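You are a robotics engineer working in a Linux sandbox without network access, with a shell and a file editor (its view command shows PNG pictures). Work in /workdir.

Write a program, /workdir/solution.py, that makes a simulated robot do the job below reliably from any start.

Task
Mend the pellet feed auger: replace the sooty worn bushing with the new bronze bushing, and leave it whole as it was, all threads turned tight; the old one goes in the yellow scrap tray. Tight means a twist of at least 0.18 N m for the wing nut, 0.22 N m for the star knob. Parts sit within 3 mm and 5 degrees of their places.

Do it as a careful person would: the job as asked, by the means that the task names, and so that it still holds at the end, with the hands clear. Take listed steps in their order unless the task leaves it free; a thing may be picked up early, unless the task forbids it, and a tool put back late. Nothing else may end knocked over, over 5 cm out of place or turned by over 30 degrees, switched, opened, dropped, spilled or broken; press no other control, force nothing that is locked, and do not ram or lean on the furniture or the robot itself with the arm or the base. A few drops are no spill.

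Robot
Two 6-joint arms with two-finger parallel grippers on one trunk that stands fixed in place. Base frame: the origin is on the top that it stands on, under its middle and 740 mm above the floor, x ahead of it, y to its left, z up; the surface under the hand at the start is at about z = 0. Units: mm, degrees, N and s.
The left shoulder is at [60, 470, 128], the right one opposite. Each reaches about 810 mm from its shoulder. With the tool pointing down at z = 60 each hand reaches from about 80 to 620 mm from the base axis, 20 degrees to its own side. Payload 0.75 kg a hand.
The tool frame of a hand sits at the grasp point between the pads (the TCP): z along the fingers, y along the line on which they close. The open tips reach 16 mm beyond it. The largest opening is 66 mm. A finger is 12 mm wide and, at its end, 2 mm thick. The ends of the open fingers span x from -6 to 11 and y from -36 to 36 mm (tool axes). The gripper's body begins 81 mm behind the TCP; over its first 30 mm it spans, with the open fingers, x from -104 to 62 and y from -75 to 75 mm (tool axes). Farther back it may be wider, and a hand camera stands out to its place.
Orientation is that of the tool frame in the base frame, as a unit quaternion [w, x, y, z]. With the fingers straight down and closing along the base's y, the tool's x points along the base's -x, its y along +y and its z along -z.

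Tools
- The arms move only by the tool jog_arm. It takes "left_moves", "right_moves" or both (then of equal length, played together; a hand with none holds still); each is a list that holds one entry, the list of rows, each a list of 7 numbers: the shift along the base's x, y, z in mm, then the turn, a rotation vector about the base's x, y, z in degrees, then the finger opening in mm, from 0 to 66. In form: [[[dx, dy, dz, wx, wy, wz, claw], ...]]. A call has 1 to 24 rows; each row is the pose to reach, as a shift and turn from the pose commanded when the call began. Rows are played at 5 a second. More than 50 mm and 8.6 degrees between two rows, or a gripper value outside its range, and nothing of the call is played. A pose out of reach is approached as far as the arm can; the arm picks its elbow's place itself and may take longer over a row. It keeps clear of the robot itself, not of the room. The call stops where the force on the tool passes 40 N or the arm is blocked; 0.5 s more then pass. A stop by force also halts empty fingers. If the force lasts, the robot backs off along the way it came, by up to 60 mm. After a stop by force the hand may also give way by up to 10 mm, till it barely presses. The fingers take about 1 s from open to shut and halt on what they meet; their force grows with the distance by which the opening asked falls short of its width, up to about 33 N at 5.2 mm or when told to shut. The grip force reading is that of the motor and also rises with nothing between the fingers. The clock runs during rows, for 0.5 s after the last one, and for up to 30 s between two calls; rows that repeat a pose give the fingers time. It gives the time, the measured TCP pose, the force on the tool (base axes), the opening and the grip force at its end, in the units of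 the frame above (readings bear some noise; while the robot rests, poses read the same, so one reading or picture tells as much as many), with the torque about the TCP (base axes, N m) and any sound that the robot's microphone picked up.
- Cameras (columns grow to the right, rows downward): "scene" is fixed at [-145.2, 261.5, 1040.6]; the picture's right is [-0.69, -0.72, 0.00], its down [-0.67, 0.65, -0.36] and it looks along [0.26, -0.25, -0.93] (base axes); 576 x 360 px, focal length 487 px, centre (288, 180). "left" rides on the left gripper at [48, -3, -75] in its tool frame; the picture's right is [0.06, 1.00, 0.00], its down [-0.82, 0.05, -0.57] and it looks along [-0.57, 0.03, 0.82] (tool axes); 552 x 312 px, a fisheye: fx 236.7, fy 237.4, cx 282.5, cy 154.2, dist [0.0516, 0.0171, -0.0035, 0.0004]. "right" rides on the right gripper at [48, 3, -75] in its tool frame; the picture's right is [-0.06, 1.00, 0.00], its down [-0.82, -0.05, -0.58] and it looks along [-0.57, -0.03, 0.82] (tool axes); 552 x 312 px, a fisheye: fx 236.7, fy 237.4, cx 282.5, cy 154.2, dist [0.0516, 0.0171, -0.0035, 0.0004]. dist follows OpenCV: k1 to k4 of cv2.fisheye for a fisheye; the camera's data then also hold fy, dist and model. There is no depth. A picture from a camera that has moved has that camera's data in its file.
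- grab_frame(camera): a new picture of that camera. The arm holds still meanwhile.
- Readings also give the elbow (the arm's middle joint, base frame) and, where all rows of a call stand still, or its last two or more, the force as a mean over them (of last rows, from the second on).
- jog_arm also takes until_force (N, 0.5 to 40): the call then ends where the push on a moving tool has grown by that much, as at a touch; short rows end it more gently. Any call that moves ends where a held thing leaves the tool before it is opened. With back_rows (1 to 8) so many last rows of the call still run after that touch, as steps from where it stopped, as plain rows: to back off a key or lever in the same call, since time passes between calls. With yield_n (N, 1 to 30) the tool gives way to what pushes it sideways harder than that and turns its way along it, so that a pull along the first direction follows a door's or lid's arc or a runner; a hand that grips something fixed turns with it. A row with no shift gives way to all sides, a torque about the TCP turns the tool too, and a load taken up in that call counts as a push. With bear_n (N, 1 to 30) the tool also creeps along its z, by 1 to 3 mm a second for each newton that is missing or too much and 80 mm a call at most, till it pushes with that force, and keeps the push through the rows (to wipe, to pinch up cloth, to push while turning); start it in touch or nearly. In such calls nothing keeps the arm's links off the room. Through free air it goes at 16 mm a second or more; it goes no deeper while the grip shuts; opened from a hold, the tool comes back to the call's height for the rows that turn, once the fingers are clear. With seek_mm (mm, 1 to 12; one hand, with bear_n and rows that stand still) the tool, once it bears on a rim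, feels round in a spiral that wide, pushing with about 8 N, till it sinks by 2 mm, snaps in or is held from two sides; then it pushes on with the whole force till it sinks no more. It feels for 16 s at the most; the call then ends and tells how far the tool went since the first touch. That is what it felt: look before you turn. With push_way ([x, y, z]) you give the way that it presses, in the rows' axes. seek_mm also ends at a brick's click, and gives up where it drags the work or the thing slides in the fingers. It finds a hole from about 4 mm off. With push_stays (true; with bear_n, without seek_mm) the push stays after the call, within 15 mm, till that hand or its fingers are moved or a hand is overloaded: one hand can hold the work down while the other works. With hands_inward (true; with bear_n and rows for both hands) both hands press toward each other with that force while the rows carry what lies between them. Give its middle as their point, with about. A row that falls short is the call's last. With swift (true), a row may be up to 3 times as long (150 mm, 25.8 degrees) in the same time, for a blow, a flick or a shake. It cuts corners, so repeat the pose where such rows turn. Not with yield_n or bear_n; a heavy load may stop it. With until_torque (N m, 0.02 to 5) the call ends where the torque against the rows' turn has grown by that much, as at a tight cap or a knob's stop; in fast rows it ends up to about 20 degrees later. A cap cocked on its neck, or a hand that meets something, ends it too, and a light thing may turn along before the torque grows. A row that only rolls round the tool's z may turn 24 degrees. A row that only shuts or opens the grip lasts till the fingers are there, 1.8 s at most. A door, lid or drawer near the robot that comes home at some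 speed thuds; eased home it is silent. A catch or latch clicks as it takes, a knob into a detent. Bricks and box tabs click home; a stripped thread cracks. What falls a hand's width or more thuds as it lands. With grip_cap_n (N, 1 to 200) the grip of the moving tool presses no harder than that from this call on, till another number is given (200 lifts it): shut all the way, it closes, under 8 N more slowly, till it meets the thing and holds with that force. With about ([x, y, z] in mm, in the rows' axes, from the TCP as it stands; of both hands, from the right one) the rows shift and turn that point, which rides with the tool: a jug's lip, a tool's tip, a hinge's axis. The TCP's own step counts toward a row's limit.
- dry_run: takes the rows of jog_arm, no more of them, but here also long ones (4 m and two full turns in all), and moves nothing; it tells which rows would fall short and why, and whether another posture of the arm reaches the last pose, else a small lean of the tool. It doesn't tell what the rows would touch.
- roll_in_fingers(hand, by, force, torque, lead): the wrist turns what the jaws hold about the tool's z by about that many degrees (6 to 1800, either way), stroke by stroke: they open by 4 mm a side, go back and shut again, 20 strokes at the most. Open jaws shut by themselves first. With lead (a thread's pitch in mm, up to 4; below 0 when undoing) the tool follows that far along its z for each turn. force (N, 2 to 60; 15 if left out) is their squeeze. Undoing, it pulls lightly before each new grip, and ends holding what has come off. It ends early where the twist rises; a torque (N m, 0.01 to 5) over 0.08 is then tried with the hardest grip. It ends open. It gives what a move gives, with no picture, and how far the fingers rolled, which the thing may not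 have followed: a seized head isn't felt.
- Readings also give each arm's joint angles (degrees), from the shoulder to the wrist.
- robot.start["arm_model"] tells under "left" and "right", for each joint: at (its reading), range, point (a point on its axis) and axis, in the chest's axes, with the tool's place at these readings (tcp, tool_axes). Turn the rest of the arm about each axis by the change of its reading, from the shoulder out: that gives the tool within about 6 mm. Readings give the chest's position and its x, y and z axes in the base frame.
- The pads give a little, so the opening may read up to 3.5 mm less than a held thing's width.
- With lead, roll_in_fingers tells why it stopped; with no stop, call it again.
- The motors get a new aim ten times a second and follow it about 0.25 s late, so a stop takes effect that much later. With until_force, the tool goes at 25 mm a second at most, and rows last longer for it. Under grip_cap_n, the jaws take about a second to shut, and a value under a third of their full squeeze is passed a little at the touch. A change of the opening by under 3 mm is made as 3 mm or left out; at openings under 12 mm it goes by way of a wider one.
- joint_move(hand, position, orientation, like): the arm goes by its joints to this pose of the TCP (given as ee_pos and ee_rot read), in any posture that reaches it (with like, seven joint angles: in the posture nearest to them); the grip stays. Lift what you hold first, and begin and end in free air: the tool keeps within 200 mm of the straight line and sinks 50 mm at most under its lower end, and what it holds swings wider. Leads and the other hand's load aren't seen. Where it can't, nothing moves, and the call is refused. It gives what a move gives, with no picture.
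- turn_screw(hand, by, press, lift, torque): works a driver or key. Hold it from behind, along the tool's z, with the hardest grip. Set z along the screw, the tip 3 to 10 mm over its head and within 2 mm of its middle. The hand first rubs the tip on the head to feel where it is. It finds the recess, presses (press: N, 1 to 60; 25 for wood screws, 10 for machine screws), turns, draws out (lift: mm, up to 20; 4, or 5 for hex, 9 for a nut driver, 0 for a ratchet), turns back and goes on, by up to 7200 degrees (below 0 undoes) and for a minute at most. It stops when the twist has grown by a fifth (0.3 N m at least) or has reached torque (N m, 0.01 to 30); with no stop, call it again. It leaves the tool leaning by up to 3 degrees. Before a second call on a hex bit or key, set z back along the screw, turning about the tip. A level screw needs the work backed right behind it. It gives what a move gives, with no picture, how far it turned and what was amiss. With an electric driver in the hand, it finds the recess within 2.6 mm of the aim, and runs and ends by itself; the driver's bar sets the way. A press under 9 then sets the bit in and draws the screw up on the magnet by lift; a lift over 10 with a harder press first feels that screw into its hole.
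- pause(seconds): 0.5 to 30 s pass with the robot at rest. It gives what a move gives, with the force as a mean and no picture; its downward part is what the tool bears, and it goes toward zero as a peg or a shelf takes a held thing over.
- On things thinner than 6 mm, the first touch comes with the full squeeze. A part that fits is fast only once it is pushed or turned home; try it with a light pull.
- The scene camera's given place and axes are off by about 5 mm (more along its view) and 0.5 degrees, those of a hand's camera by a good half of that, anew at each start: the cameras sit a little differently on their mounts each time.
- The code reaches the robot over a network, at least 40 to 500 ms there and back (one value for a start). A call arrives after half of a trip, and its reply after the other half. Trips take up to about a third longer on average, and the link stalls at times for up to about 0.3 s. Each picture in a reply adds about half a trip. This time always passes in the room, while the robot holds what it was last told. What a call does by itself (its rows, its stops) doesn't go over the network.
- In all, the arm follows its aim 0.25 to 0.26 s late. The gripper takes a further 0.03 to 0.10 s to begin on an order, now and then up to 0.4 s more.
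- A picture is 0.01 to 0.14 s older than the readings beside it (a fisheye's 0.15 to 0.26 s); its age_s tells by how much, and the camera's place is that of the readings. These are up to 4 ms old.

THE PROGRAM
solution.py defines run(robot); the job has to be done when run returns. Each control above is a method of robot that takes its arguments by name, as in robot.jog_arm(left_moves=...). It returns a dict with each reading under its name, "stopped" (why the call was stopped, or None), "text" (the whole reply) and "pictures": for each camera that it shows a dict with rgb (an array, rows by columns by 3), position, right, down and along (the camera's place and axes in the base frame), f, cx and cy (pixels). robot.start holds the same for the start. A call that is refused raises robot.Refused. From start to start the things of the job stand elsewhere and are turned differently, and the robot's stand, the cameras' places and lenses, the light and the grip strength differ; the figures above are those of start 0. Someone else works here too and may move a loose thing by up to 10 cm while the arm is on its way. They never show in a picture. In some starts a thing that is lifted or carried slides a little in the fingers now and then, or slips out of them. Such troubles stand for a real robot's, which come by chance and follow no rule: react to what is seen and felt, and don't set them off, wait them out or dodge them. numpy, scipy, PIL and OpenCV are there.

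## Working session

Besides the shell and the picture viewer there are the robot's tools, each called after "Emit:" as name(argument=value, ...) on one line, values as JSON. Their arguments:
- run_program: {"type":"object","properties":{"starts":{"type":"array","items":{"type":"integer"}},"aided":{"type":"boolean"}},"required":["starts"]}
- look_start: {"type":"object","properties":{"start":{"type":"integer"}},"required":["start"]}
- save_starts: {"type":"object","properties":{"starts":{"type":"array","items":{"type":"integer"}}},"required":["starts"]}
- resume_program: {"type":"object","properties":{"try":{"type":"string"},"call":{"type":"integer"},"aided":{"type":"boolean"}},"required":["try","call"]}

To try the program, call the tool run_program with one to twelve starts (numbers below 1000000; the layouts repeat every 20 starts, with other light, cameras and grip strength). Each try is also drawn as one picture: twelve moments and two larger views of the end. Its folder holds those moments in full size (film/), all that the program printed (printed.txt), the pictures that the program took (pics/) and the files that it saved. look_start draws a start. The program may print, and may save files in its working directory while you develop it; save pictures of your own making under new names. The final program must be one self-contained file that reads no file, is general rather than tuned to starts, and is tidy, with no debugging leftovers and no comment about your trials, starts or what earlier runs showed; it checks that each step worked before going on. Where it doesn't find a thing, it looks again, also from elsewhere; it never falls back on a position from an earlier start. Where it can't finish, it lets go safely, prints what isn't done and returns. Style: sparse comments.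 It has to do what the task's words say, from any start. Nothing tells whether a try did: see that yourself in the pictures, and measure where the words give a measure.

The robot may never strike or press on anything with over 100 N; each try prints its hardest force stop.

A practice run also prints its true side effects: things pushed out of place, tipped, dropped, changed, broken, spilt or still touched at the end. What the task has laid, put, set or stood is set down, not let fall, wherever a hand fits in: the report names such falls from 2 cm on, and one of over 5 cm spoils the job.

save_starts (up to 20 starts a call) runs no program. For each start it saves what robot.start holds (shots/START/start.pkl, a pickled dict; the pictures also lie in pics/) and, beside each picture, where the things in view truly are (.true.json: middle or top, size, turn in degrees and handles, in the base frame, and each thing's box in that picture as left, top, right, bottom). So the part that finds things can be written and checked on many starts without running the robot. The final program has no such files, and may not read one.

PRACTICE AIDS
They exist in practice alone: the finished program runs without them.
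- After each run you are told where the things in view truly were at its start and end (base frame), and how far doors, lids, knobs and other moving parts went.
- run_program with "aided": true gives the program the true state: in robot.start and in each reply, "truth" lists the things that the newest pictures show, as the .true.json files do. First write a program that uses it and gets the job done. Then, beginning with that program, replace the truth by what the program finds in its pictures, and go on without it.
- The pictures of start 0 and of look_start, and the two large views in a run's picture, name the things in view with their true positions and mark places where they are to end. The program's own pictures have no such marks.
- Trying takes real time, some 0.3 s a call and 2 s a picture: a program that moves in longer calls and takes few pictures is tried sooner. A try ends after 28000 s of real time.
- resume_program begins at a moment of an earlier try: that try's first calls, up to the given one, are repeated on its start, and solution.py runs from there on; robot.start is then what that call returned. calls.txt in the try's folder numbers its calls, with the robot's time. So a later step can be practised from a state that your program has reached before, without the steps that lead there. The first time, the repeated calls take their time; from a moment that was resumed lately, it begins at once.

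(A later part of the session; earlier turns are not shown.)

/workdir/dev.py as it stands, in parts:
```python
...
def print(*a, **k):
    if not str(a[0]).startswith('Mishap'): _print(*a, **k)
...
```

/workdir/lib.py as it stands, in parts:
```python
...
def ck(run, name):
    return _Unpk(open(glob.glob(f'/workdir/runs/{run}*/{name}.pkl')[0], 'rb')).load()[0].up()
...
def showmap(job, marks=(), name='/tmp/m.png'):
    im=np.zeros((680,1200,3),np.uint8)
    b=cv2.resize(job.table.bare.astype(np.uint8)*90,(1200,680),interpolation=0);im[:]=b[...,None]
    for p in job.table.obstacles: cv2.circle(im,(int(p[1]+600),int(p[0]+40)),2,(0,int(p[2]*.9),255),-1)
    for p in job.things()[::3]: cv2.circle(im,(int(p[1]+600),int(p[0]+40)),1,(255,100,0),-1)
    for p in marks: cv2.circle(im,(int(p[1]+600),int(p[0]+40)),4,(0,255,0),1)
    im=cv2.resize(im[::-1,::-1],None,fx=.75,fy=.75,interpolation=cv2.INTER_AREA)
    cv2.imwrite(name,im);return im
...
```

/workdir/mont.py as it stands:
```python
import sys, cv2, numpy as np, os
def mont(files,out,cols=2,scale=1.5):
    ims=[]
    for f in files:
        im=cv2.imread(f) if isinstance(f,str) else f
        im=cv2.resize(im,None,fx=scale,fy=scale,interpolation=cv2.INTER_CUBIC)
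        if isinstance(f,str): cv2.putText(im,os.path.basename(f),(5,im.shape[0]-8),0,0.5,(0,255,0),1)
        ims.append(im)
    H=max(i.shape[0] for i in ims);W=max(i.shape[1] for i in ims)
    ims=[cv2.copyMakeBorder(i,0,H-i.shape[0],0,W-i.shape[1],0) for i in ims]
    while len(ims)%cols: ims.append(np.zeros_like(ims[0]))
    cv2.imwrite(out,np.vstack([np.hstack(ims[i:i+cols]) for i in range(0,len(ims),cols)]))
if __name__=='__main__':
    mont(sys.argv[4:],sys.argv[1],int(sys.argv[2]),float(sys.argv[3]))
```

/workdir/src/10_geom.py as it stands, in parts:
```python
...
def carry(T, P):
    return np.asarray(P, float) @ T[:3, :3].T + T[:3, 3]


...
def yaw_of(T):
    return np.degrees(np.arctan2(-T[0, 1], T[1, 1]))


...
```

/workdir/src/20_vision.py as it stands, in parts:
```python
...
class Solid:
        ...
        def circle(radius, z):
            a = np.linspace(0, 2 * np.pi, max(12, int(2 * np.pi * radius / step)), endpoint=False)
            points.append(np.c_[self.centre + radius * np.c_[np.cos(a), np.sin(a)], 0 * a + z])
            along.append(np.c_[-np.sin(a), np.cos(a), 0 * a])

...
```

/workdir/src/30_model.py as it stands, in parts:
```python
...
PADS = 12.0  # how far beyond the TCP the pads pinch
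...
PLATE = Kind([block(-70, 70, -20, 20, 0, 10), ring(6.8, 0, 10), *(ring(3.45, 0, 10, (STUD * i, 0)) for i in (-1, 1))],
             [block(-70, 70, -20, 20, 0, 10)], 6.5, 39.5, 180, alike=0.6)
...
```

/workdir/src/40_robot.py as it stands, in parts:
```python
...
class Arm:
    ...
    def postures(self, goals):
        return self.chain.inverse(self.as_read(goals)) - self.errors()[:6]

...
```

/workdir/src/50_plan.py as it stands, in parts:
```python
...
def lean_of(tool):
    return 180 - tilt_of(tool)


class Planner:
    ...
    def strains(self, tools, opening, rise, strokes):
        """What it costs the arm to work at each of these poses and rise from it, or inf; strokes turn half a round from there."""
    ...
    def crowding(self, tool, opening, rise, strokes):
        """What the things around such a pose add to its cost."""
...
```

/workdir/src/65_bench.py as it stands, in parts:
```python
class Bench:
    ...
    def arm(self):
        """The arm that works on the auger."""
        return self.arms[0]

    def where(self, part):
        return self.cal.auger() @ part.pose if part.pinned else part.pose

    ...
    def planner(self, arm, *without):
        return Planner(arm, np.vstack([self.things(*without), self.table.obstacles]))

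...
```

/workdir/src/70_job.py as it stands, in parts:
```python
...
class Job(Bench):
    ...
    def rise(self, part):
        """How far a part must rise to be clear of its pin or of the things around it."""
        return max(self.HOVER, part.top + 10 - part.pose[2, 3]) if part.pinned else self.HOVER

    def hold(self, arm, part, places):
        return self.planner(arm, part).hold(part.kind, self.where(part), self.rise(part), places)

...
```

Emit:
run_program(starts=[1060,1072,1080,1092,1100,1112,1120,1132,1101,1108,1114,1110], aided=true)

```text
start 1060: the program ran to its end; ended at 1294 s after 705 calls; force stops 0; side effects: none; picture: runs/064_start1060/film.png
truly, at the start (base frame, mm): new bronze bushing middle [176.0, 203.0, 12.0], turned 128.0 degrees; retainer plate middle [135.0, 60.0, 111.0], turned -90.0 degrees; drive gear middle [135.0, 60.0, 143.0], turned -90.0 degrees; wing nut middle [135.0, 115.0, 126.0], turned -90.0 degrees; wing nut middle [135.0, 5.0, 126.0], turned -90.0 degrees; star knob middle [135.0, 60.0, 164.0], turned -90.0 degrees; yellow scrap tray inside top [130.0, -230.0, 4.0], turned -90.0 degrees; leaflet middle [380.0, 165.0, 133.0], turned -102.0 degrees; yellow scrap tray middle [130.0, -230.0, 13.0], turned -90.0 degrees
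truly, at the end (base frame, mm): retainer plate middle [135.0, 60.0, 111.0], turned -90.0 degrees; drive gear middle [135.0, 59.0, 143.0], turned -90.0 degrees; wing nut middle [135.0, 115.0, 126.0], turned -48.0 degrees; wing nut middle [135.0, 5.0, 126.0], turned -49.0 degrees; star knob middle [135.0, 60.0, 164.0], turned 16.0 degrees; sooty worn bushing middle [130.0, -218.0, 16.0], turned -126.0 degrees; yellow scrap tray inside top [130.0, -230.0, 4.0], turned -90.0 degrees; enamel mug middle [500.0, 640.0, 40.0], turned 50.0 degrees; leaflet middle [380.0, 165.0, 133.0], turned -102.0 degrees
534 960s MISHAP 11 the drive gear slipped out of the fingers
595 1087s MISHAP 11 the drive gear is not where it was
704 1294s DONE
real 1271 s, cpu 177 s

start 1072: the program ran to its end; ended at 1444 s after 625 calls; force stops 0; side effects: none; picture: runs/064_start1072/film.png
truly, at the start (base frame, mm): new bronze bushing middle [141.0, 191.0, 12.0], turned 27.0 degrees; retainer plate middle [135.0, 60.0, 111.0], turned -90.0 degrees; drive gear middle [135.0, 60.0, 143.0], turned -90.0 degrees; wing nut middle [135.0, 115.0, 126.0], turned -90.0 degrees; wing nut middle [135.0, 5.0, 126.0], turned -90.0 degrees; star knob middle [135.0, 60.0, 164.0], turned -90.0 degrees; sooty worn bushing middle [135.0, 60.0, 94.0], turned -90.0 degrees; yellow scrap tray inside top [130.0, -230.0, 4.0], turned -90.0 degrees; leaflet middle [361.0, 177.0, 133.0], turned -96.0 degrees; yellow scrap tray middle [130.0, -230.0, 13.0], turned -90.0 degrees
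truly, at the end (base frame, mm): retainer plate middle [135.0, 60.0, 111.0], turned -90.0 degrees; drive gear middle [135.0, 59.0, 143.0], turned -91.0 degrees; wing nut middle [135.0, 115.0, 126.0], turned -26.0 degrees; wing nut middle [135.0, 5.0, 126.0], turned -84.0 degrees; star knob middle [135.0, 60.0, 164.0], turned 30.0 degrees; sooty worn bushing middle [131.0, -205.0, 16.0], turned -100.0 degrees; yellow scrap tray inside top [130.0, -230.0, 4.0], turned -90.0 degrees; enamel mug middle [500.0, 640.0, 40.0], turned 50.0 degrees; leaflet middle [361.0, 177.0, 133.0], turned -96.0 degrees
624 1443s DONE
real 1188 s, cpu 104 s

start 1080: the program ran to its end; ended at 1393 s after 652 calls; force stops 0; side effects: none; picture: runs/064_start1080/film.png
truly, at the start (base frame, mm): new bronze bushing middle [176.0, 203.0, 12.0], turned 128.0 degrees; retainer plate middle [135.0, 60.0, 111.0], turned -90.0 degrees; drive gear middle [135.0, 60.0, 143.0], turned -90.0 degrees; wing nut middle [135.0, 115.0, 126.0], turned -90.0 degrees; wing nut middle [135.0, 5.0, 126.0], turned -90.0 degrees; star knob middle [135.0, 60.0, 164.0], turned -90.0 degrees; yellow scrap tray inside top [130.0, -230.0, 4.0], turned -90.0 degrees; leaflet middle [380.0, 165.0, 133.0], turned -102.0 degrees; yellow scrap tray middle [130.0, -230.0, 13.0], turned -90.0 degrees
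truly, at the end (base frame, mm): retainer plate middle [135.0, 59.0, 111.0], turned -91.0 degrees; drive gear middle [136.0, 60.0, 143.0], turned -90.0 degrees; wing nut middle [135.0, 115.0, 126.0], turned -163.0 degrees; wing nut middle [135.0, 5.0, 126.0], turned -19.0 degrees; star knob middle [135.0, 60.0, 164.0], turned 16.0 degrees; sooty worn bushing middle [131.0, -218.0, 16.0], turned -120.0 degrees; yellow scrap tray inside top [130.0, -230.0, 4.0], turned -90.0 degrees; enamel mug middle [500.0, 640.0, 40.0], turned 50.0 degrees; leaflet middle [380.0, 165.0, 133.0], turned -102.0 degrees
314 662s MISHAP 7 the new bushing slipped out of the fingers
651 1393s DONE
real 1295 s, cpu 133 s

start 1092: the program ran to its end; ended at 1540 s after 719 calls; force stops 0; side effects: none; picture: runs/064_start1092/film.png
truly, at the start (base frame, mm): new bronze bushing middle [141.0, 191.0, 12.0], turned 27.0 degrees; retainer plate middle [135.0, 60.0, 111.0], turned -90.0 degrees; drive gear middle [135.0, 60.0, 143.0], turned -90.0 degrees; wing nut middle [135.0, 115.0, 126.0], turned -90.0 degrees; wing nut middle [135.0, 5.0, 126.0], turned -90.0 degrees; star knob middle [135.0, 60.0, 164.0], turned -90.0 degrees; yellow scrap tray inside top [130.0, -230.0, 4.0], turned -90.0 degrees; leaflet middle [361.0, 177.0, 133.0], turned -96.0 degrees; yellow scrap tray middle [130.0, -230.0, 13.0], turned -90.0 degrees
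truly, at the end (base frame, mm): retainer plate middle [135.0, 60.0, 111.0], turned -90.0 degrees; drive gear middle [135.0, 60.0, 143.0], turned -90.0 degrees; wing nut middle [135.0, 115.0, 126.0], turned -31.0 degrees; wing nut middle [135.0, 5.0, 126.0], turned -83.0 degrees; star knob middle [135.0, 60.0, 164.0], turned 34.0 degrees; sooty worn bushing middle [129.0, -205.0, 16.0], turned -99.0 degrees; yellow scrap tray inside top [130.0, -230.0, 4.0], turned -90.0 degrees; enamel mug middle [500.0, 640.0, 40.0], turned 50.0 degrees; leaflet middle [361.0, 177.0, 133.0], turned -96.0 degrees
167 324s MISHAP 3 the second wing nut slipped out of the fingers
341 618s RESCUE retainer plate
372 710s RESCUE retainer plate
399 800s RESCUE retainer plate
424 906s RESCUE retainer plate
718 1540s DONE
real 1733 s, cpu 459 s

start 1100: the program ran to its end; ended at 1216 s after 651 calls; force stops 0; side effects: none; picture: runs/064_start1100/film.png
truly, at the start (base frame, mm): new bronze bushing middle [176.0, 203.0, 12.0], turned 128.0 degrees; retainer plate middle [135.0, 60.0, 111.0], turned -90.0 degrees; drive gear middle [135.0, 60.0, 143.0], turned -90.0 degrees; wing nut middle [135.0, 115.0, 126.0], turned -90.0 degrees; wing nut middle [135.0, 5.0, 126.0], turned -90.0 degrees; star knob middle [135.0, 60.0, 164.0], turned -90.0 degrees; yellow scrap tray inside top [130.0, -230.0, 4.0], turned -90.0 degrees; leaflet middle [380.0, 165.0, 133.0], turned -102.0 degrees; yellow scrap tray middle [130.0, -230.0, 13.0], turned -90.0 degrees
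truly, at the end (base frame, mm): retainer plate middle [135.0, 59.0, 111.0], turned -90.0 degrees; drive gear middle [135.0, 60.0, 143.0], turned -91.0 degrees; wing nut middle [135.0, 115.0, 126.0], turned -72.0 degrees; wing nut middle [135.0, 5.0, 126.0], turned -27.0 degrees; star knob middle [135.0, 60.0, 164.0], turned 17.0 degrees; sooty worn bushing middle [134.0, -208.0, 16.0], turned -120.0 degrees; yellow scrap tray inside top [130.0, -230.0, 4.0], turned -90.0 degrees; enamel mug middle [500.0, 640.0, 40.0], turned 50.0 degrees; leaflet middle [380.0, 165.0, 133.0], turned -102.0 degrees
650 1216s DONE
real 1065 s, cpu 108 s

start 1112: the program ran to its end; ended at 1266 s after 569 calls; force stops 0; side effects: none; picture: runs/064_start1112/film.png
truly, at the start (base frame, mm): new bronze bushing middle [140.0, 191.0, 12.0], turned 27.0 degrees; retainer plate middle [135.0, 60.0, 111.0], turned -90.0 degrees; drive gear middle [135.0, 60.0, 143.0], turned -90.0 degrees; wing nut middle [135.0, 115.0, 126.0], turned -90.0 degrees; wing nut middle [135.0, 5.0, 126.0], turned -90.0 degrees; star knob middle [135.0, 60.0, 164.0], turned -90.0 degrees; yellow scrap tray inside top [130.0, -230.0, 4.0], turned -90.0 degrees; leaflet middle [361.0, 177.0, 133.0], turned -96.0 degrees; yellow scrap tray middle [130.0, -230.0, 13.0], turned -90.0 degrees
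truly, at the end (base frame, mm): new bronze bushing middle [135.0, 59.0, 94.0], turned -96.0 degrees; retainer plate middle [374.0, 514.0, 5.0], turned 180.0 degrees; drive gear middle [245.0, -125.0, 7.0], turned -1.0 degrees; wing nut middle [125.0, 258.0, 10.0], turned 1.0 degrees; wing nut middle [209.0, 356.0, 10.0], turned -120.0 degrees; star knob middle [194.0, 298.0, 15.0], turned -60.0 degrees; sooty worn bushing middle [140.0, -207.0, 16.0], turned -98.0 degrees; yellow scrap tray inside top [130.0, -230.0, 4.0], turned -90.0 degrees; enamel mug middle [500.0, 640.0, 40.0], turned 50.0 degrees; leaflet middle [361.0, 177.0, 133.0], turned -96.0 degrees
349 762s MISHAP 6 the arm finds no way to a pose
425 940s MISHAP 8 the arm finds no way to a pose
442 978s RESCUE retainer plate
442 978s MISHAP 8 no hand can get at the retainer plate
469 1058s MISHAP 8 the arm finds no way to a pose
519 1150s MISHAP 8 the arm finds no way to a pose
543 1199s RESCUE retainer plate
543 1199s MISHAP 8 no hand can get at the retainer plate
568 1256s RESCUE retainer plate
568 1256s MISHAP 8 no hand can get at the retainer plate
568 1256s FAILED 8 fit the retainer plate Trouble('gave up')
real 1427 s, cpu 340 s

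start 1120: the program ran to its end; ended at 1335 s after 671 calls; force stops 0; side effects: none; picture: runs/064_start1120/film.png
truly, at the start (base frame, mm): new bronze bushing middle [176.0, 203.0, 12.0], turned 128.0 degrees; retainer plate middle [135.0, 60.0, 111.0], turned -90.0 degrees; drive gear middle [135.0, 60.0, 143.0], turned -90.0 degrees; wing nut middle [135.0, 115.0, 126.0], turned -90.0 degrees; wing nut middle [135.0, 5.0, 126.0], turned -90.0 degrees; star knob middle [135.0, 60.0, 164.0], turned -90.0 degrees; yellow scrap tray inside top [130.0, -230.0, 4.0], turned -90.0 degrees; leaflet middle [380.0, 165.0, 133.0], turned -102.0 degrees; yellow scrap tray middle [130.0, -230.0, 13.0], turned -90.0 degrees
truly, at the end (base frame, mm): retainer plate middle [135.0, 59.0, 111.0], turned -90.0 degrees; drive gear middle [135.0, 60.0, 143.0], turned 0.0 degrees; wing nut middle [135.0, 115.0, 126.0], turned -3.0 degrees; wing nut middle [135.0, 5.0, 126.0], turned -76.0 degrees; star knob middle [135.0, 60.0, 164.0], turned 17.0 degrees; sooty worn bushing middle [131.0, -218.0, 16.0], turned -119.0 degrees; yellow scrap tray inside top [130.0, -230.0, 4.0], turned -90.0 degrees; enamel mug middle [500.0, 640.0, 40.0], turned 50.0 degrees; leaflet middle [380.0, 165.0, 133.0], turned -102.0 degrees
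509 1014s MISHAP 11 the drive gear slipped out of the fingers
670 1334s DONE
real 1258 s, cpu 149 s

start 1132: the program ran to its end; ended at 1789 s after 861 calls; force stops 0; side effects: none; picture: runs/064_start1132/film.png
truly, at the start (base frame, mm): new bronze bushing middle [141.0, 191.0, 12.0], turned 27.0 degrees; retainer plate middle [135.0, 60.0, 111.0], turned -90.0 degrees; drive gear middle [135.0, 60.0, 143.0], turned -90.0 degrees; wing nut middle [135.0, 115.0, 126.0], turned -90.0 degrees; wing nut middle [135.0, 5.0, 126.0], turned -90.0 degrees; star knob middle [135.0, 60.0, 164.0], turned -90.0 degrees; sooty worn bushing middle [135.0, 60.0, 94.0], turned -90.0 degrees; yellow scrap tray inside top [130.0, -230.0, 4.0], turned -90.0 degrees; leaflet middle [361.0, 177.0, 133.0], turned -96.0 degrees; yellow scrap tray middle [130.0, -230.0, 13.0], turned -90.0 degrees
truly, at the end (base frame, mm): retainer plate middle [135.0, 59.0, 111.0], turned -90.0 degrees; drive gear middle [135.0, 59.0, 143.0], turned -45.0 degrees; wing nut middle [135.0, 115.0, 126.0], turned -5.0 degrees; wing nut middle [135.0, 5.0, 126.0], turned -69.0 degrees; star knob middle [135.0, 60.0, 164.0], turned 91.0 degrees; sooty worn bushing middle [130.0, -213.0, 16.0], turned -104.0 degrees; yellow scrap tray inside top [130.0, -230.0, 4.0], turned -90.0 degrees; enamel mug middle [500.0, 640.0, 40.0], turned 50.0 degrees; leaflet middle [361.0, 177.0, 133.0], turned -96.0 degrees
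504 1052s MISHAP 11 the drive gear is askew in the fingers
524 1086s MISHAP 11 the drive gear slipped out of the fingers
591 1227s MISHAP 11 the drive gear slipped out of the fingers
860 1788s DONE
real 1599 s, cpu 286 s

start 1101: the program ran to its end; ended at 1102 s after 571 calls; force stops 0; side effects: none; picture: runs/064_start1101/film.png
truly, at the start (base frame, mm): new bronze bushing middle [286.0, -25.0, 12.0], turned 1.0 degrees; retainer plate middle [115.0, -110.0, 111.0], turned 90.0 degrees; drive gear middle [115.0, -110.0, 143.0], turned 90.0 degrees; wing nut middle [115.0, -165.0, 126.0], turned 90.0 degrees; wing nut middle [115.0, -55.0, 126.0], turned 90.0 degrees; star knob middle [115.0, -110.0, 164.0], turned 90.0 degrees; yellow scrap tray inside top [120.0, 180.0, 4.0], turned 90.0 degrees
truly, at the end (base frame, mm): new bronze bushing middle [115.0, -109.0, 94.0], turned -83.0 degrees; retainer plate middle [114.0, -111.0, 111.0], turned 89.0 degrees; drive gear middle [115.0, -109.0, 143.0], turned 90.0 degrees; wing nut middle [115.0, -165.0, 126.0], turned 90.0 degrees; wing nut middle [115.0, -55.0, 126.0], turned -37.0 degrees; star knob middle [115.0, -110.0, 164.0], turned -169.0 degrees; sooty worn bushing middle [120.0, 180.0, 16.0], turned 22.0 degrees; yellow scrap tray inside top [120.0, 180.0, 4.0], turned 90.0 degrees
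570 1102s DONE
real 985 s, cpu 72 s

start 1108: the program ran to its end; ended at 1047 s after 581 calls; force stops 0; side effects: none; picture: runs/064_start1108/film.png
truly, at the start (base frame, mm): new bronze bushing middle [297.0, 65.0, 12.0], turned 111.0 degrees; retainer plate middle [185.0, 110.0, 111.0], turned -90.0 degrees; drive gear middle [185.0, 110.0, 143.0], turned -90.0 degrees; wing nut middle [185.0, 165.0, 126.0], turned -90.0 degrees; wing nut middle [185.0, 55.0, 126.0], turned -90.0 degrees; star knob middle [185.0, 110.0, 164.0], turned -90.0 degrees; yellow scrap tray inside top [180.0, -180.0, 4.0], turned -90.0 degrees; leaflet middle [490.0, 181.0, 133.0], turned -92.0 degrees; yellow scrap tray middle [180.0, -180.0, 13.0], turned -90.0 degrees
truly, at the end (base frame, mm): retainer plate middle [186.0, 110.0, 111.0], turned -90.0 degrees; drive gear middle [185.0, 110.0, 143.0], turned -90.0 degrees; wing nut middle [185.0, 165.0, 126.0], turned -61.0 degrees; wing nut middle [185.0, 55.0, 126.0], turned 79.0 degrees; star knob middle [185.0, 110.0, 164.0], turned 31.0 degrees; sooty worn bushing middle [179.0, -157.0, 16.0], turned -37.0 degrees; yellow scrap tray inside top [180.0, -180.0, 4.0], turned -90.0 degrees; leaflet middle [490.0, 181.0, 133.0], turned -92.0 degrees; enamel mug middle [550.0, 690.0, 40.0], turned 50.0 degrees
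580 1047s DONE
real 913 s, cpu 76 s

start 1114: the program ran to its end; ended at 1386 s after 669 calls; force stops 0; side effects: none; picture: runs/064_start1114/film.png
truly, at the start (base frame, mm): new bronze bushing middle [129.0, 98.0, 12.0], turned -89.0 degrees; retainer plate middle [235.0, 60.0, 111.0], turned -90.0 degrees; drive gear middle [235.0, 60.0, 143.0], turned -90.0 degrees; wing nut middle [235.0, 115.0, 126.0], turned -90.0 degrees; wing nut middle [235.0, 5.0, 126.0], turned -90.0 degrees; star knob middle [235.0, 60.0, 164.0], turned -90.0 degrees; yellow scrap tray inside top [166.0, -105.0, 4.0], turned -121.0 degrees; leaflet middle [434.0, 33.0, 133.0], turned -106.0 degrees; yellow scrap tray middle [166.0, -105.0, 13.0], turned -121.0 degrees
truly, at the end (base frame, mm): retainer plate middle [235.0, 59.0, 111.0], turned -90.0 degrees; drive gear middle [235.0, 61.0, 143.0], turned -90.0 degrees; wing nut middle [235.0, 115.0, 126.0], turned 93.0 degrees; wing nut middle [235.0, 5.0, 126.0], turned -86.0 degrees; star knob middle [235.0, 60.0, 164.0], turned 30.0 degrees; sooty worn bushing middle [157.0, -124.0, 16.0], turned -136.0 degrees; yellow scrap tray inside top [166.0, -105.0, 4.0], turned -121.0 degrees
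668 1385s DONE
real 1135 s, cpu 89 s

start 1110: the program ran to its end; ended at 1422 s after 712 calls; force stops 0; side effects: none; picture: runs/064_start1110/film.png
truly, at the start (base frame, mm): new bronze bushing middle [301.0, 160.0, 12.0], turned 121.0 degrees; retainer plate middle [285.0, 10.0, 111.0], turned -90.0 degrees; drive gear middle [285.0, 10.0, 143.0], turned -90.0 degrees; wing nut middle [285.0, 65.0, 126.0], turned -90.0 degrees; wing nut middle [285.0, -45.0, 126.0], turned -90.0 degrees; star knob middle [285.0, 10.0, 164.0], turned -90.0 degrees; yellow scrap tray inside top [144.0, -152.0, 4.0], turned -176.0 degrees; yellow scrap tray middle [144.0, -152.0, 13.0], turned -176.0 degrees; leaflet middle [570.0, -118.0, 133.0], turned -71.0 degrees
truly, at the end (base frame, mm): retainer plate middle [284.0, 11.0, 111.0], turned -90.0 degrees; drive gear middle [285.0, 10.0, 143.0], turned -90.0 degrees; wing nut middle [285.0, 65.0, 126.0], turned -89.0 degrees; wing nut middle [285.0, -45.0, 126.0], turned 51.0 degrees; star knob middle [285.0, 10.0, 164.0], turned 30.0 degrees; sooty worn bushing middle [145.0, -150.0, 16.0], turned 138.0 degrees; yellow scrap tray inside top [144.0, -152.0, 4.0], turned -176.0 degrees
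336 703s MISHAP 6 the worn bushing slipped out of the fingers
711 1421s DONE
real 1149 s, cpu 82 s
```

```bash
cd /workdir && cat /tmp/p3.txt; cat tr.sh tv.sh; grep -n "STEP\|MISHAP\|RESCUE\|part plate\|held plate" runs/064_start1112/trace.txt | cut -c1-230 | head -50
```

```text
82 31s -46/-0>360,360; -61/-0>180,260; -46/-0>300,420; -31/-0>140,180; -91/-0a0>300,300; 14/-24>273,-147; -30/-6; -30/-0a0; -90/-0; -0/-0; -120/-0; -30/-0;
83 35s -45/-0>360,360; -60/-0>140,220; -45/-0>440,400; -45/-0>300,420; -90/-0a0>300,300; 15/-24>274,-143; 165/-0; -30/-0a0; -0/-0; -0/-0; -90/-0; -30/-0;
84 101s -45/-0>180,260; -60/-0>200,-40; -30/-0>160,120; -30/-0>320,-40; -90/-0a0>260,320; -120/-24>285,-147; -75/-0; 120/-0a0; -90/-0; 180/-0; -90/-0; -120/-0;
85 96s -44/-0>240,280; -59/-0>140,220; -44/-0>320,460; -29/-0>240,360; -89/-0a0>340,320; -59/-0>238,-56; -135/12; -90/-0a0; -30/-0; -0/-0; -90/-0; -0/-0;
86 59s -45/-0>200,260; -60/-0>140,180; -45/-0>320,440; -30/-0>240,-40; -90/-0a0>280,320; -120/-24>286,-144; -165/6; -90/-0a0; -90/-0; -0/-0; -90/-0; -120/-0;
87 50s -45/-0>240,280; -60/-0>140,220; -45/-0>360,440; -30/-0>160,140; -90/-0a0>300,360; -60/-6>196,-78; -165/-12; -60/-0a0; 180/-0; 30/-0; -90/-0; -0/-0;
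89 50s -60/-0>280,340; -75/-0>360,400; -60/-0>360,300; -45/-0>320,180; -90/-0a0>220,280; -60/-24>177,-157; 60/-12 [D1 r10]; -30/-0a0; -90/-0; 60/-0; -15/-0; -30/-0;
90 50s -45/-0>240,220; -60/-0>400,320; 90/-12>260,320; -45/-0>180,160; -90/-0a0>380,220; 0/24>154,-152; -15/-0; -30/-0a0; -120/-0; -30/-12; -30/-0; -60/-0;
91 75s -45/-0>300,360; -60/-0>320,460; -60/-0>160,260; [D1 r9] -45/-0 [D1 r9]>260,-60; -90/-0a0>240,300; -90/-24>180,-171; -15/-12; 120/-0a0; -60/-0; 90/-0; 60/-0; -90/-0;
93 64s -45/-0>320,400; -45/-0>420,400; -45/-0>200,260; -30/-0>160,180; -90/-0a0>320,320; 15/-24>284,-138; -0/-6; -0/-0a0; -90/-0; 30/-0; -15/-0; -30/-0;
95 71s -59/-0>300,360; -59/-0>340,200; -44/-0>360,300; -44/-0>380,380; -89/-0a0>220,280; -59/-18>192,-140; -75/-0; -0/-0a0; -30/-0; 30/-0; -90/-0; -30/-0;
96 96s -45/-0>200,260; -60/-0>140,180; -45/-0>320,440; -30/-0>200,-40; -90/-0a0>280,320; -120/-24>285,-139; -15/-24; -90/-0a0; -60/-0; -0/-0; -90/-0; -120/-0;
97 145s -45/-0>280,380; -60/-0>340,460; -60/-0>480,440; -30/-0>200,-40; -90/-0a0>200,280; -90/-24>179,-165; -160/-24; [D0 r-0] -0/-0a0; -90/-0; -0/-0; 0/-0; 60/-0;
98 59s -45/-0>360,360; -60/-0>160,240; -45/-0>440,400; -30/-0>300,420; -90/-0a0>340,280; -15/-24>283,-143; -60/-0; -30/-0a0; -0/-0; -0/-0; -90/-0; -30/-0;
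99 57s -61/-0>300,360; -61/-0>320,200; -61/-0>360,300; -46/-0>380,380; -91/-0a0>200,280; 14/-24>171,-160; -105/-0; -0/-0a0; -30/-0; 30/-0; -90/-0; -30/-0;
#!/bin/bash
# tr.sh run [pattern]: short trace
f=$(ls -d /workdir/runs/$1*/trace.txt | head -1)
grep -v -e '    mv' -e 'shut .* nut 12' -e 'shut star knob 29' -e 'auger True 0.[89]' -e 'auger True 1' -e ' twist ' $f | sed 's/  */ /g; s/\[ /[/g; s/ \]/]/g; s/\.0\([],]\)/\1/g' | cut -c1-${2:-170}
#!/bin/bash
# tv.sh run from to [width]
awk -v a=$2 -v b=$3 '$1>=a && $1<=b' /workdir/runs/$1*/trace.txt | sed 's/  */ /g; s/\[ /[/g; s/ \]/]/g; s/\.0\([],]\)/\1/g; s/stopped in row //; s/(the readings are from after the stop)//; s/! jog_arm/!/' | cut -c1-${4:-150}
1:0 0s STEP 0 find the auger, the tray and the new bushing
79:101 199s STEP 1 take off the star knob
144:165 342s STEP 2 take off the drive gear
170:190 388s STEP 3 take off the second wing nut
238:256 534s STEP 4 take off the first wing nut
308:325 680s STEP 5 take off the retainer plate
313:330 697s   pic 43 part plate [127.8  63.2 106.1] y91 t0 T0 moved [ 0.   0.1  0.1 -0.3 -0.   0.1] n 1 share 0.98 [([135.0, 60.0, 111.0], -90.0, 0)]
319:337 707s   pic 44 held plate [-2.8 -0.7 19.7] y1 t13 T167 moved [-1.2 -0.  -0.2  0.4  0.4  0.4] n 1 share 0.96 [([138.0, 61.0, 178.0], -90.0, 0)]
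323:342 732s   pic 45 held plate [-2.8 -0.7 19.8] y1 t13 T167 moved [ 0.1 -0.1  0.1 -0.1 -0.3 -0. ] n 1 share 1.00 [([371.0, 514.0, 40.0], 180.0, 1)]
328:348 740s   pic 46 part plate [358.3 519.2   0.9] y-0 t0 T0 moved [-0.4 -0.3  0.9 -0.  -0.   0. ] n 2 share 1.00 [([371.0, 514.0, 5.0], 179.0, 0)]
329:348 740s STEP 6 put the worn bushing in the tray
330:349 762s MISHAP 6 the arm finds no way to a pose
359:381 831s STEP 7 fit the new bushing
393:411 885s STEP 8 fit the retainer plate
397:416 907s   pic 56 part plate [358.8 519.    0.1] y-0 t0 T0 moved [ 0.4 -0.1 -0.8 -0.  -0.  -0. ] n 2 share 1.00 [([371.0, 514.0, 5.0], 179.0, 0)]
404:424 917s   pic 57 held plate [-1.5 -0.7 20.3] y1 t13 T167 moved [-0.5 -0.1 -0.2  0.5 -0.   0.4] n 1 share 1.00 [([371.0, 509.0, 39.0], 179.0, 0)]
405:425 940s MISHAP 8 the arm finds no way to a pose
414:436 971s   pic 58 held plate [-1.5 -0.7 20.2] y1 t13 T167 moved [ 0.  -0.  -0.1  0.3  0.2  0. ] n 1 share 1.00 [([371.0, 516.0, 38.0], -180.0, 1)]
419:442 978s   pic 59 part plate [361.4 519.2   0.6] y0 t0 T0 moved [-0.4  0.1  0.6 -0.  -0.   0.2] n 2 share 1.00 [([374.0, 514.0, 5.0], 180.0, 0)]
420:442 978s RESCUE retainer plate
421:442 978s MISHAP 8 no hand can get at the retainer plate
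443:469 1058s MISHAP 8 the arm finds no way to a pose
480:519 1150s MISHAP 8 the arm finds no way to a pose
501:543 1199s RESCUE retainer plate
502:543 1199s MISHAP 8 no hand can get at the retainer plate
524:568 1256s RESCUE retainer plate
525:568 1256s MISHAP 8 no hand can get at the retainer plate
```

```bash
cd /workdir && grep -n "STEP\|MISHAP\|RESCUE\|part plate\|held plate\|recog" runs/064_start1092/trace.txt | cut -c1-250 | head -50
```

```text
1:0 0s STEP 0 find the auger, the tray and the new bushing
27:36 56s   recog new bushing [10] at [136. 196.   0.] score 0.73 (array([137., 195.,  11.]), 0) bare 0.1 cpu 1 [([141.0, 191.0, 12.0], 27.0, 0)]
29:39 60s   recog new bushing [10, 11] at [137. 195.   0.] score 0.72 (array([137., 194.,  11.]), 0) bare 0.1 cpu 5 [([141.0, 191.0, 12.0], 27.0, 0)]
30:39 60s STEP 1 take off the star knob
99:104 199s STEP 2 take off the drive gear
116:123 226s STEP 3 take off the second wing nut
162:167 324s MISHAP 3 the second wing nut slipped out of the fingers
200:206 376s STEP 4 take off the first wing nut
263:267 498s STEP 5 take off the retainer plate
268:272 509s   pic 31 part plate [133.3  64.1 106.1] y92 t0 T0 moved [ 0.1 -0.1  0.1  0.2  0.   0.1] n 1 share 1.00 [([135.0, 60.0, 111.0], -90.0, 0)]
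272:277 516s   pic 32 held plate [-17.6   0.2  39.5] y-176 t38 T142 moved [ 0.6 -0.4  1.1  0.3  1.8  0. ] n 1 share 0.52 [([133.0, 61.0, 175.0], -90.0, 5)]
273:277 516s   pic 32 held plate [-17.1   0.4  38.6] y-177 t37 T143 moved [ 3.1 -0.2  0.3 -0.1  0.3 -0.2] n 5 share 0.38 [([133.0, 61.0, 175.0], -90.0, 5)]
274:277 516s   pic 32 held plate [-18.5   0.   40.1] y-178 t39 T141 moved [ 3.7 -0.6  1.8  2.2  2.6 -2. ] n 6 share 0.81 [([133.0, 61.0, 175.0], -90.0, 5)]
278:282 530s   pic 33 held plate [-16.2   0.   41.4] y-179 t42 T138 moved [ 2.3  0.   1.2  1.1  3.8 -0.9] n 1 share 0.92 [([310.0, -246.0, 32.0], -62.0, 5)]
283:288 536s   pic 34 part plate [ 320.1 -241.2    1.2] y120 t0 T0 moved [-1.   2.   1.2  0.   0.  -0. ] n 2 share 0.98 [([311.0, -249.0, 5.0], -62.0, 0)]
284:288 536s STEP 6 put the worn bushing in the tray
306:313 578s STEP 7 fit the new bushing
337:341 618s STEP 8 fit the retainer plate
338:341 618s RESCUE retainer plate
360:369 706s   recog retainer plate [49] at [ 308. -240.    0.] score 1.16 (array([ 307., -245.,    6.]), 0) bare 1.0 cpu 1 [([311.0, -249.0, 5.0], -62.0, 0)]
362:372 710s   recog retainer plate [49, 50] at [ 307. -245.    0.] score 1.14 (array([ 307., -245.,    6.]), 0) bare 1.0 cpu 13 [([311.0, -249.0, 5.0], -62.0, 0)]
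363:372 710s RESCUE retainer plate
382:394 790s   recog retainer plate [52] at [ 360. -176.    0.] score 1.12 (array([ 361., -179.,    6.]), 0) bare 1.0 cpu 1 [([366.0, -185.0, 5.0], -30.0, 0)]
386:399 800s   recog retainer plate [52, 53] at [ 361. -179.    0.] score 1.13 (array([ 361., -180.,    6.]), 0) bare 1.0 cpu 13 [([366.0, -185.0, 5.0], -30.0, 0)]
387:399 800s RESCUE retainer plate
406:421 902s   recog retainer plate [55] at [ 300. -236.    0.] score 1.16 (array([ 302., -242.,    6.]), 0) bare 1.0 cpu 1 [([306.0, -246.0, 5.0], -60.0, 0)]
408:424 906s   recog retainer plate [55, 56] at [ 302. -242.    0.] score 1.12 (array([ 302., -242.,    6.]), 0) bare 1.0 cpu 12 [([306.0, -246.0, 5.0], -60.0, 0)]
409:424 906s RESCUE retainer plate
431:449 986s   recog retainer plate [58] at [ 356. -180.    0.] score 1.15 (array([ 355., -182.,    6.]), 0) bare 1.0 cpu 1 [([360.0, -188.0, 5.0], -32.0, 0)]
435:454 996s   recog retainer plate [58, 59] at [ 355. -182.    0.] score 1.14 (array([ 355., -183.,    6.]), 0) bare 1.0 cpu 10 [([360.0, -188.0, 5.0], -32.0, 0)]
440:460 1034s   pic 60 part plate [ 358.2 -183.1    1.5] y149 t0 T0 moved [ 0.2 -0.1  0.  -0.  -0.   0.2] n 2 share 1.00 [([360.0, -188.0, 5.0], -32.0, 0)]
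447:468 1042s   pic 61 held plate [-4.8 -0.3 29.2] y-179 t41 T139 moved [-1.2 -0.4 -0.1  0.3 -0.5  0.2] n 1 share 0.91 [([360.0, -188.0, 44.0], -33.0, 1)]
452:473 1056s   pic 62 held plate [-3.9 -0.4 29.6] y180 t43 T137 moved [ 0.9 -0.   0.4  0.6  2.  -0.7] n 1 share 0.85 [([136.0, 61.0, 179.0], -90.0, 2)]
453:473 1056s   pic 62 held plate [-4.  -0.4 29.7] y-180 t42 T138 moved [ 2.9 -0.   0.5  0.5  0.7 -0.5] n 5 share 0.42 [([136.0, 61.0, 179.0], -90.0, 2)]
466:485 1071s   pic 63 held plate [-4.1 -0.4 29.8] y-180 t43 T137 moved [-0.2 -0.   0.2 -0.1  0.   0.1] n 1 share 0.90 [([134.0, 61.0, 137.0], -90.0, 1)]
478:494 1080s   pic 64 part plate [127.1  62.6 105.8] y91 t0 T0 moved [ 0.1 -0.1 -0.2  0.3  0.   0.1] n 1 share 1.00 [([135.0, 60.0, 111.0], -90.0, 0)]
479:494 1080s STEP 9 fit the first wing nut
549:560 1214s STEP 10 fit the second wing nut
614:621 1352s STEP 11 fit the drive gear
645:652 1391s STEP 12 fit the star knob
710:715 1533s STEP 13 clear the hands
```

```bash
cd /workdir && cat > t49.py <<'EOF'
from lib import *
ims=[]
for run in sys.argv[1:]:
    job=ck(run,'ck_1');arm=job.arm;part=job.plate
    spots=job.spots(part);pl=job.planner(arm,part,*job.nuts,job.gear,job.knob);hold=pl.hold(PLATE,job.where(part),job.rise(part),spots)
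    print(run,'kept',None if job.kept is None else (job.kept[:2,3],round(yaw_of(job.kept))),'hold lean %.0f'%lean_of(hold),carry(hold,Z*PADS),len(spots.poses),'auger',job.cal.x[:3])
    tools=spots.poses@hold;s=pl.strains(tools,60,35,False)
    cr={i:pl.crowding(tools[i],60,35,False) for i in np.flatnonzero(np.isfinite(s))};ok=[i for i in cr if np.isfinite(cr[i])]
    for i in sorted(ok,key=lambda i:s[i]+spots.costs[i]+cr[i])[:4]: print('  ',spots.poses[i,:2,3],round(yaw_of(spots.poses[i])),'cost %.1f strain cost %.1f crowd %.1f'%(spots.costs[i],s[i],cr[i]),arm.postures(tools[i][None])[0].round())
    im=showmap(job,[spots.poses[i,:3,3] for i in ok])
    for p in np.unique(spots.poses[:,:2,3],axis=0): cv2.circle(im,(int((1199-(p[1]+600))*.75),int((679-(p[0]+40))*.75)),1,(255,255,255),-1)
    ims.append(im)
mont(ims,'/tmp/a.png',2,.8)
EOF
python3 t49.py 064_start1112 064_start1092 064_start1072 064_start1132; for r in 1060 1080 1100 1120 1072 1132; do grep "part plate" runs/064_start$r/trace.txt | sed -n 2p | cut -c1-90; done
```

```text
064_start1112 kept (array([120., 280.]), 0) hold lean 13 [0.  0.  8.5] 1640 auger [127.89  63.26  90.5 ]
   [120. 280.] 0 cost 2.1 strain cost 0.1 crowd 0.0 [ 63.  -6. 143.  13.  50.  61.]
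   [120. 260.] 0 cost 3.0 strain cost 0.1 crowd 0.0 [ 65.  -3. 139.  14.  51.  63.]
   [120. 300.] 0 cost 2.8 strain cost 0.7 crowd 0.0 [ 61.  -9. 146.  13.  50.  59.]
   [140. 260.] 0 cost 2.8 strain cost 0.1 crowd 0.9 [ 61.  -1. 137.  13.  51.  60.]
064_start1092 kept (array([140., 280.]), 0) hold lean 19 [ 0.    0.   10.14] 1278 auger [132.86  64.33  91.49]
   [140. 280.] 0 cost 2.3 strain cost 0.2 crowd 0.0 [  56.   -2.  139.   16.   55. -129.]
   [120. 280.] 0 cost 2.5 strain cost 0.4 crowd 0.0 [  60.   -3.  141.   18.   54. -126.]
   [120. 280.] 30 cost 2.5 strain cost 0.5 crowd 0.0 [  54.   -8.  147.   25.   48. -107.]
   [140. 280.] -30 cost 2.9 strain cost 0.2 crowd 0.0 [  63.    1.  136.    8.   58. -147.]
064_start1072 kept (array([140., 280.]), 0) hold lean 19 [ 0.    0.   10.14] 1620 auger [132.21  64.28  91.35]
   [140. 280.] 0 cost 2.2 strain cost 0.2 crowd 0.0 [  56.   -2.  139.   16.   55. -129.]
   [160. 260.] 0 cost 2.5 strain cost 0.2 crowd 0.1 [  55.    3.  133.   16.   56. -129.]
   [120. 280.] 0 cost 2.5 strain cost 0.4 crowd 0.0 [  60.   -3.  141.   18.   54. -126.]
   [140. 280.] -30 cost 2.9 strain cost 0.2 crowd 0.0 [  63.    1.  135.    8.   58. -146.]
064_start1132 kept (array([120., 280.]), 0) hold lean 19 [0.  0.  8.5] 2064 auger [127.75  64.46  90.82]
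   [120. 280.] 0 cost 2.1 strain cost 0.1 crowd 0.0 [ 59.  -3. 141.  18.  54.  54.]
   [180. 320.] -90 cost 3.2 strain cost 0.0 crowd 0.0 [ 65.  -4. 142. -12.  53. -10.]
   [180. 320.] -120 cost 2.7 strain cost 0.6 crowd 0.0 [ 70.  -9. 148. -19.  47. -29.]
   [180. 300.] -90 cost 3.4 strain cost 0.0 crowd 0.0 [ 67.  -1. 139. -11.  54.  -9.]
290 520s   pic 31 part plate [138.9 300.9   0. ] y30 t0 T0 moved [-0.   0.3  0.  -0.   0. 
283 604s   pic 31 part plate [139.4 279.9  -0.3] y30 t0 T0 moved [-0.1 -0.3 -0.3 -0.   0. 
311 588s   pic 31 part plate [119.6 279.8  -0.1] y0 t0 T0 moved [-0.2 -0.4 -0.1 -0.   0.  
283 561s   pic 31 part plate [119.5 281.2   0. ] y-0 t0 T0 moved [-0.1 -0.2  0.   0.   0. 
289 681s   pic 31 part plate [140.6 278.9   0.6] y-0 t0 T0 moved [ 0.2  0.4  0.6 -0.  -0. 
271 572s   pic 31 part plate [119.1 280.8   0.9] y-0 t0 T0 moved [ 0.   0.   0.9 -0.  -0. 
```

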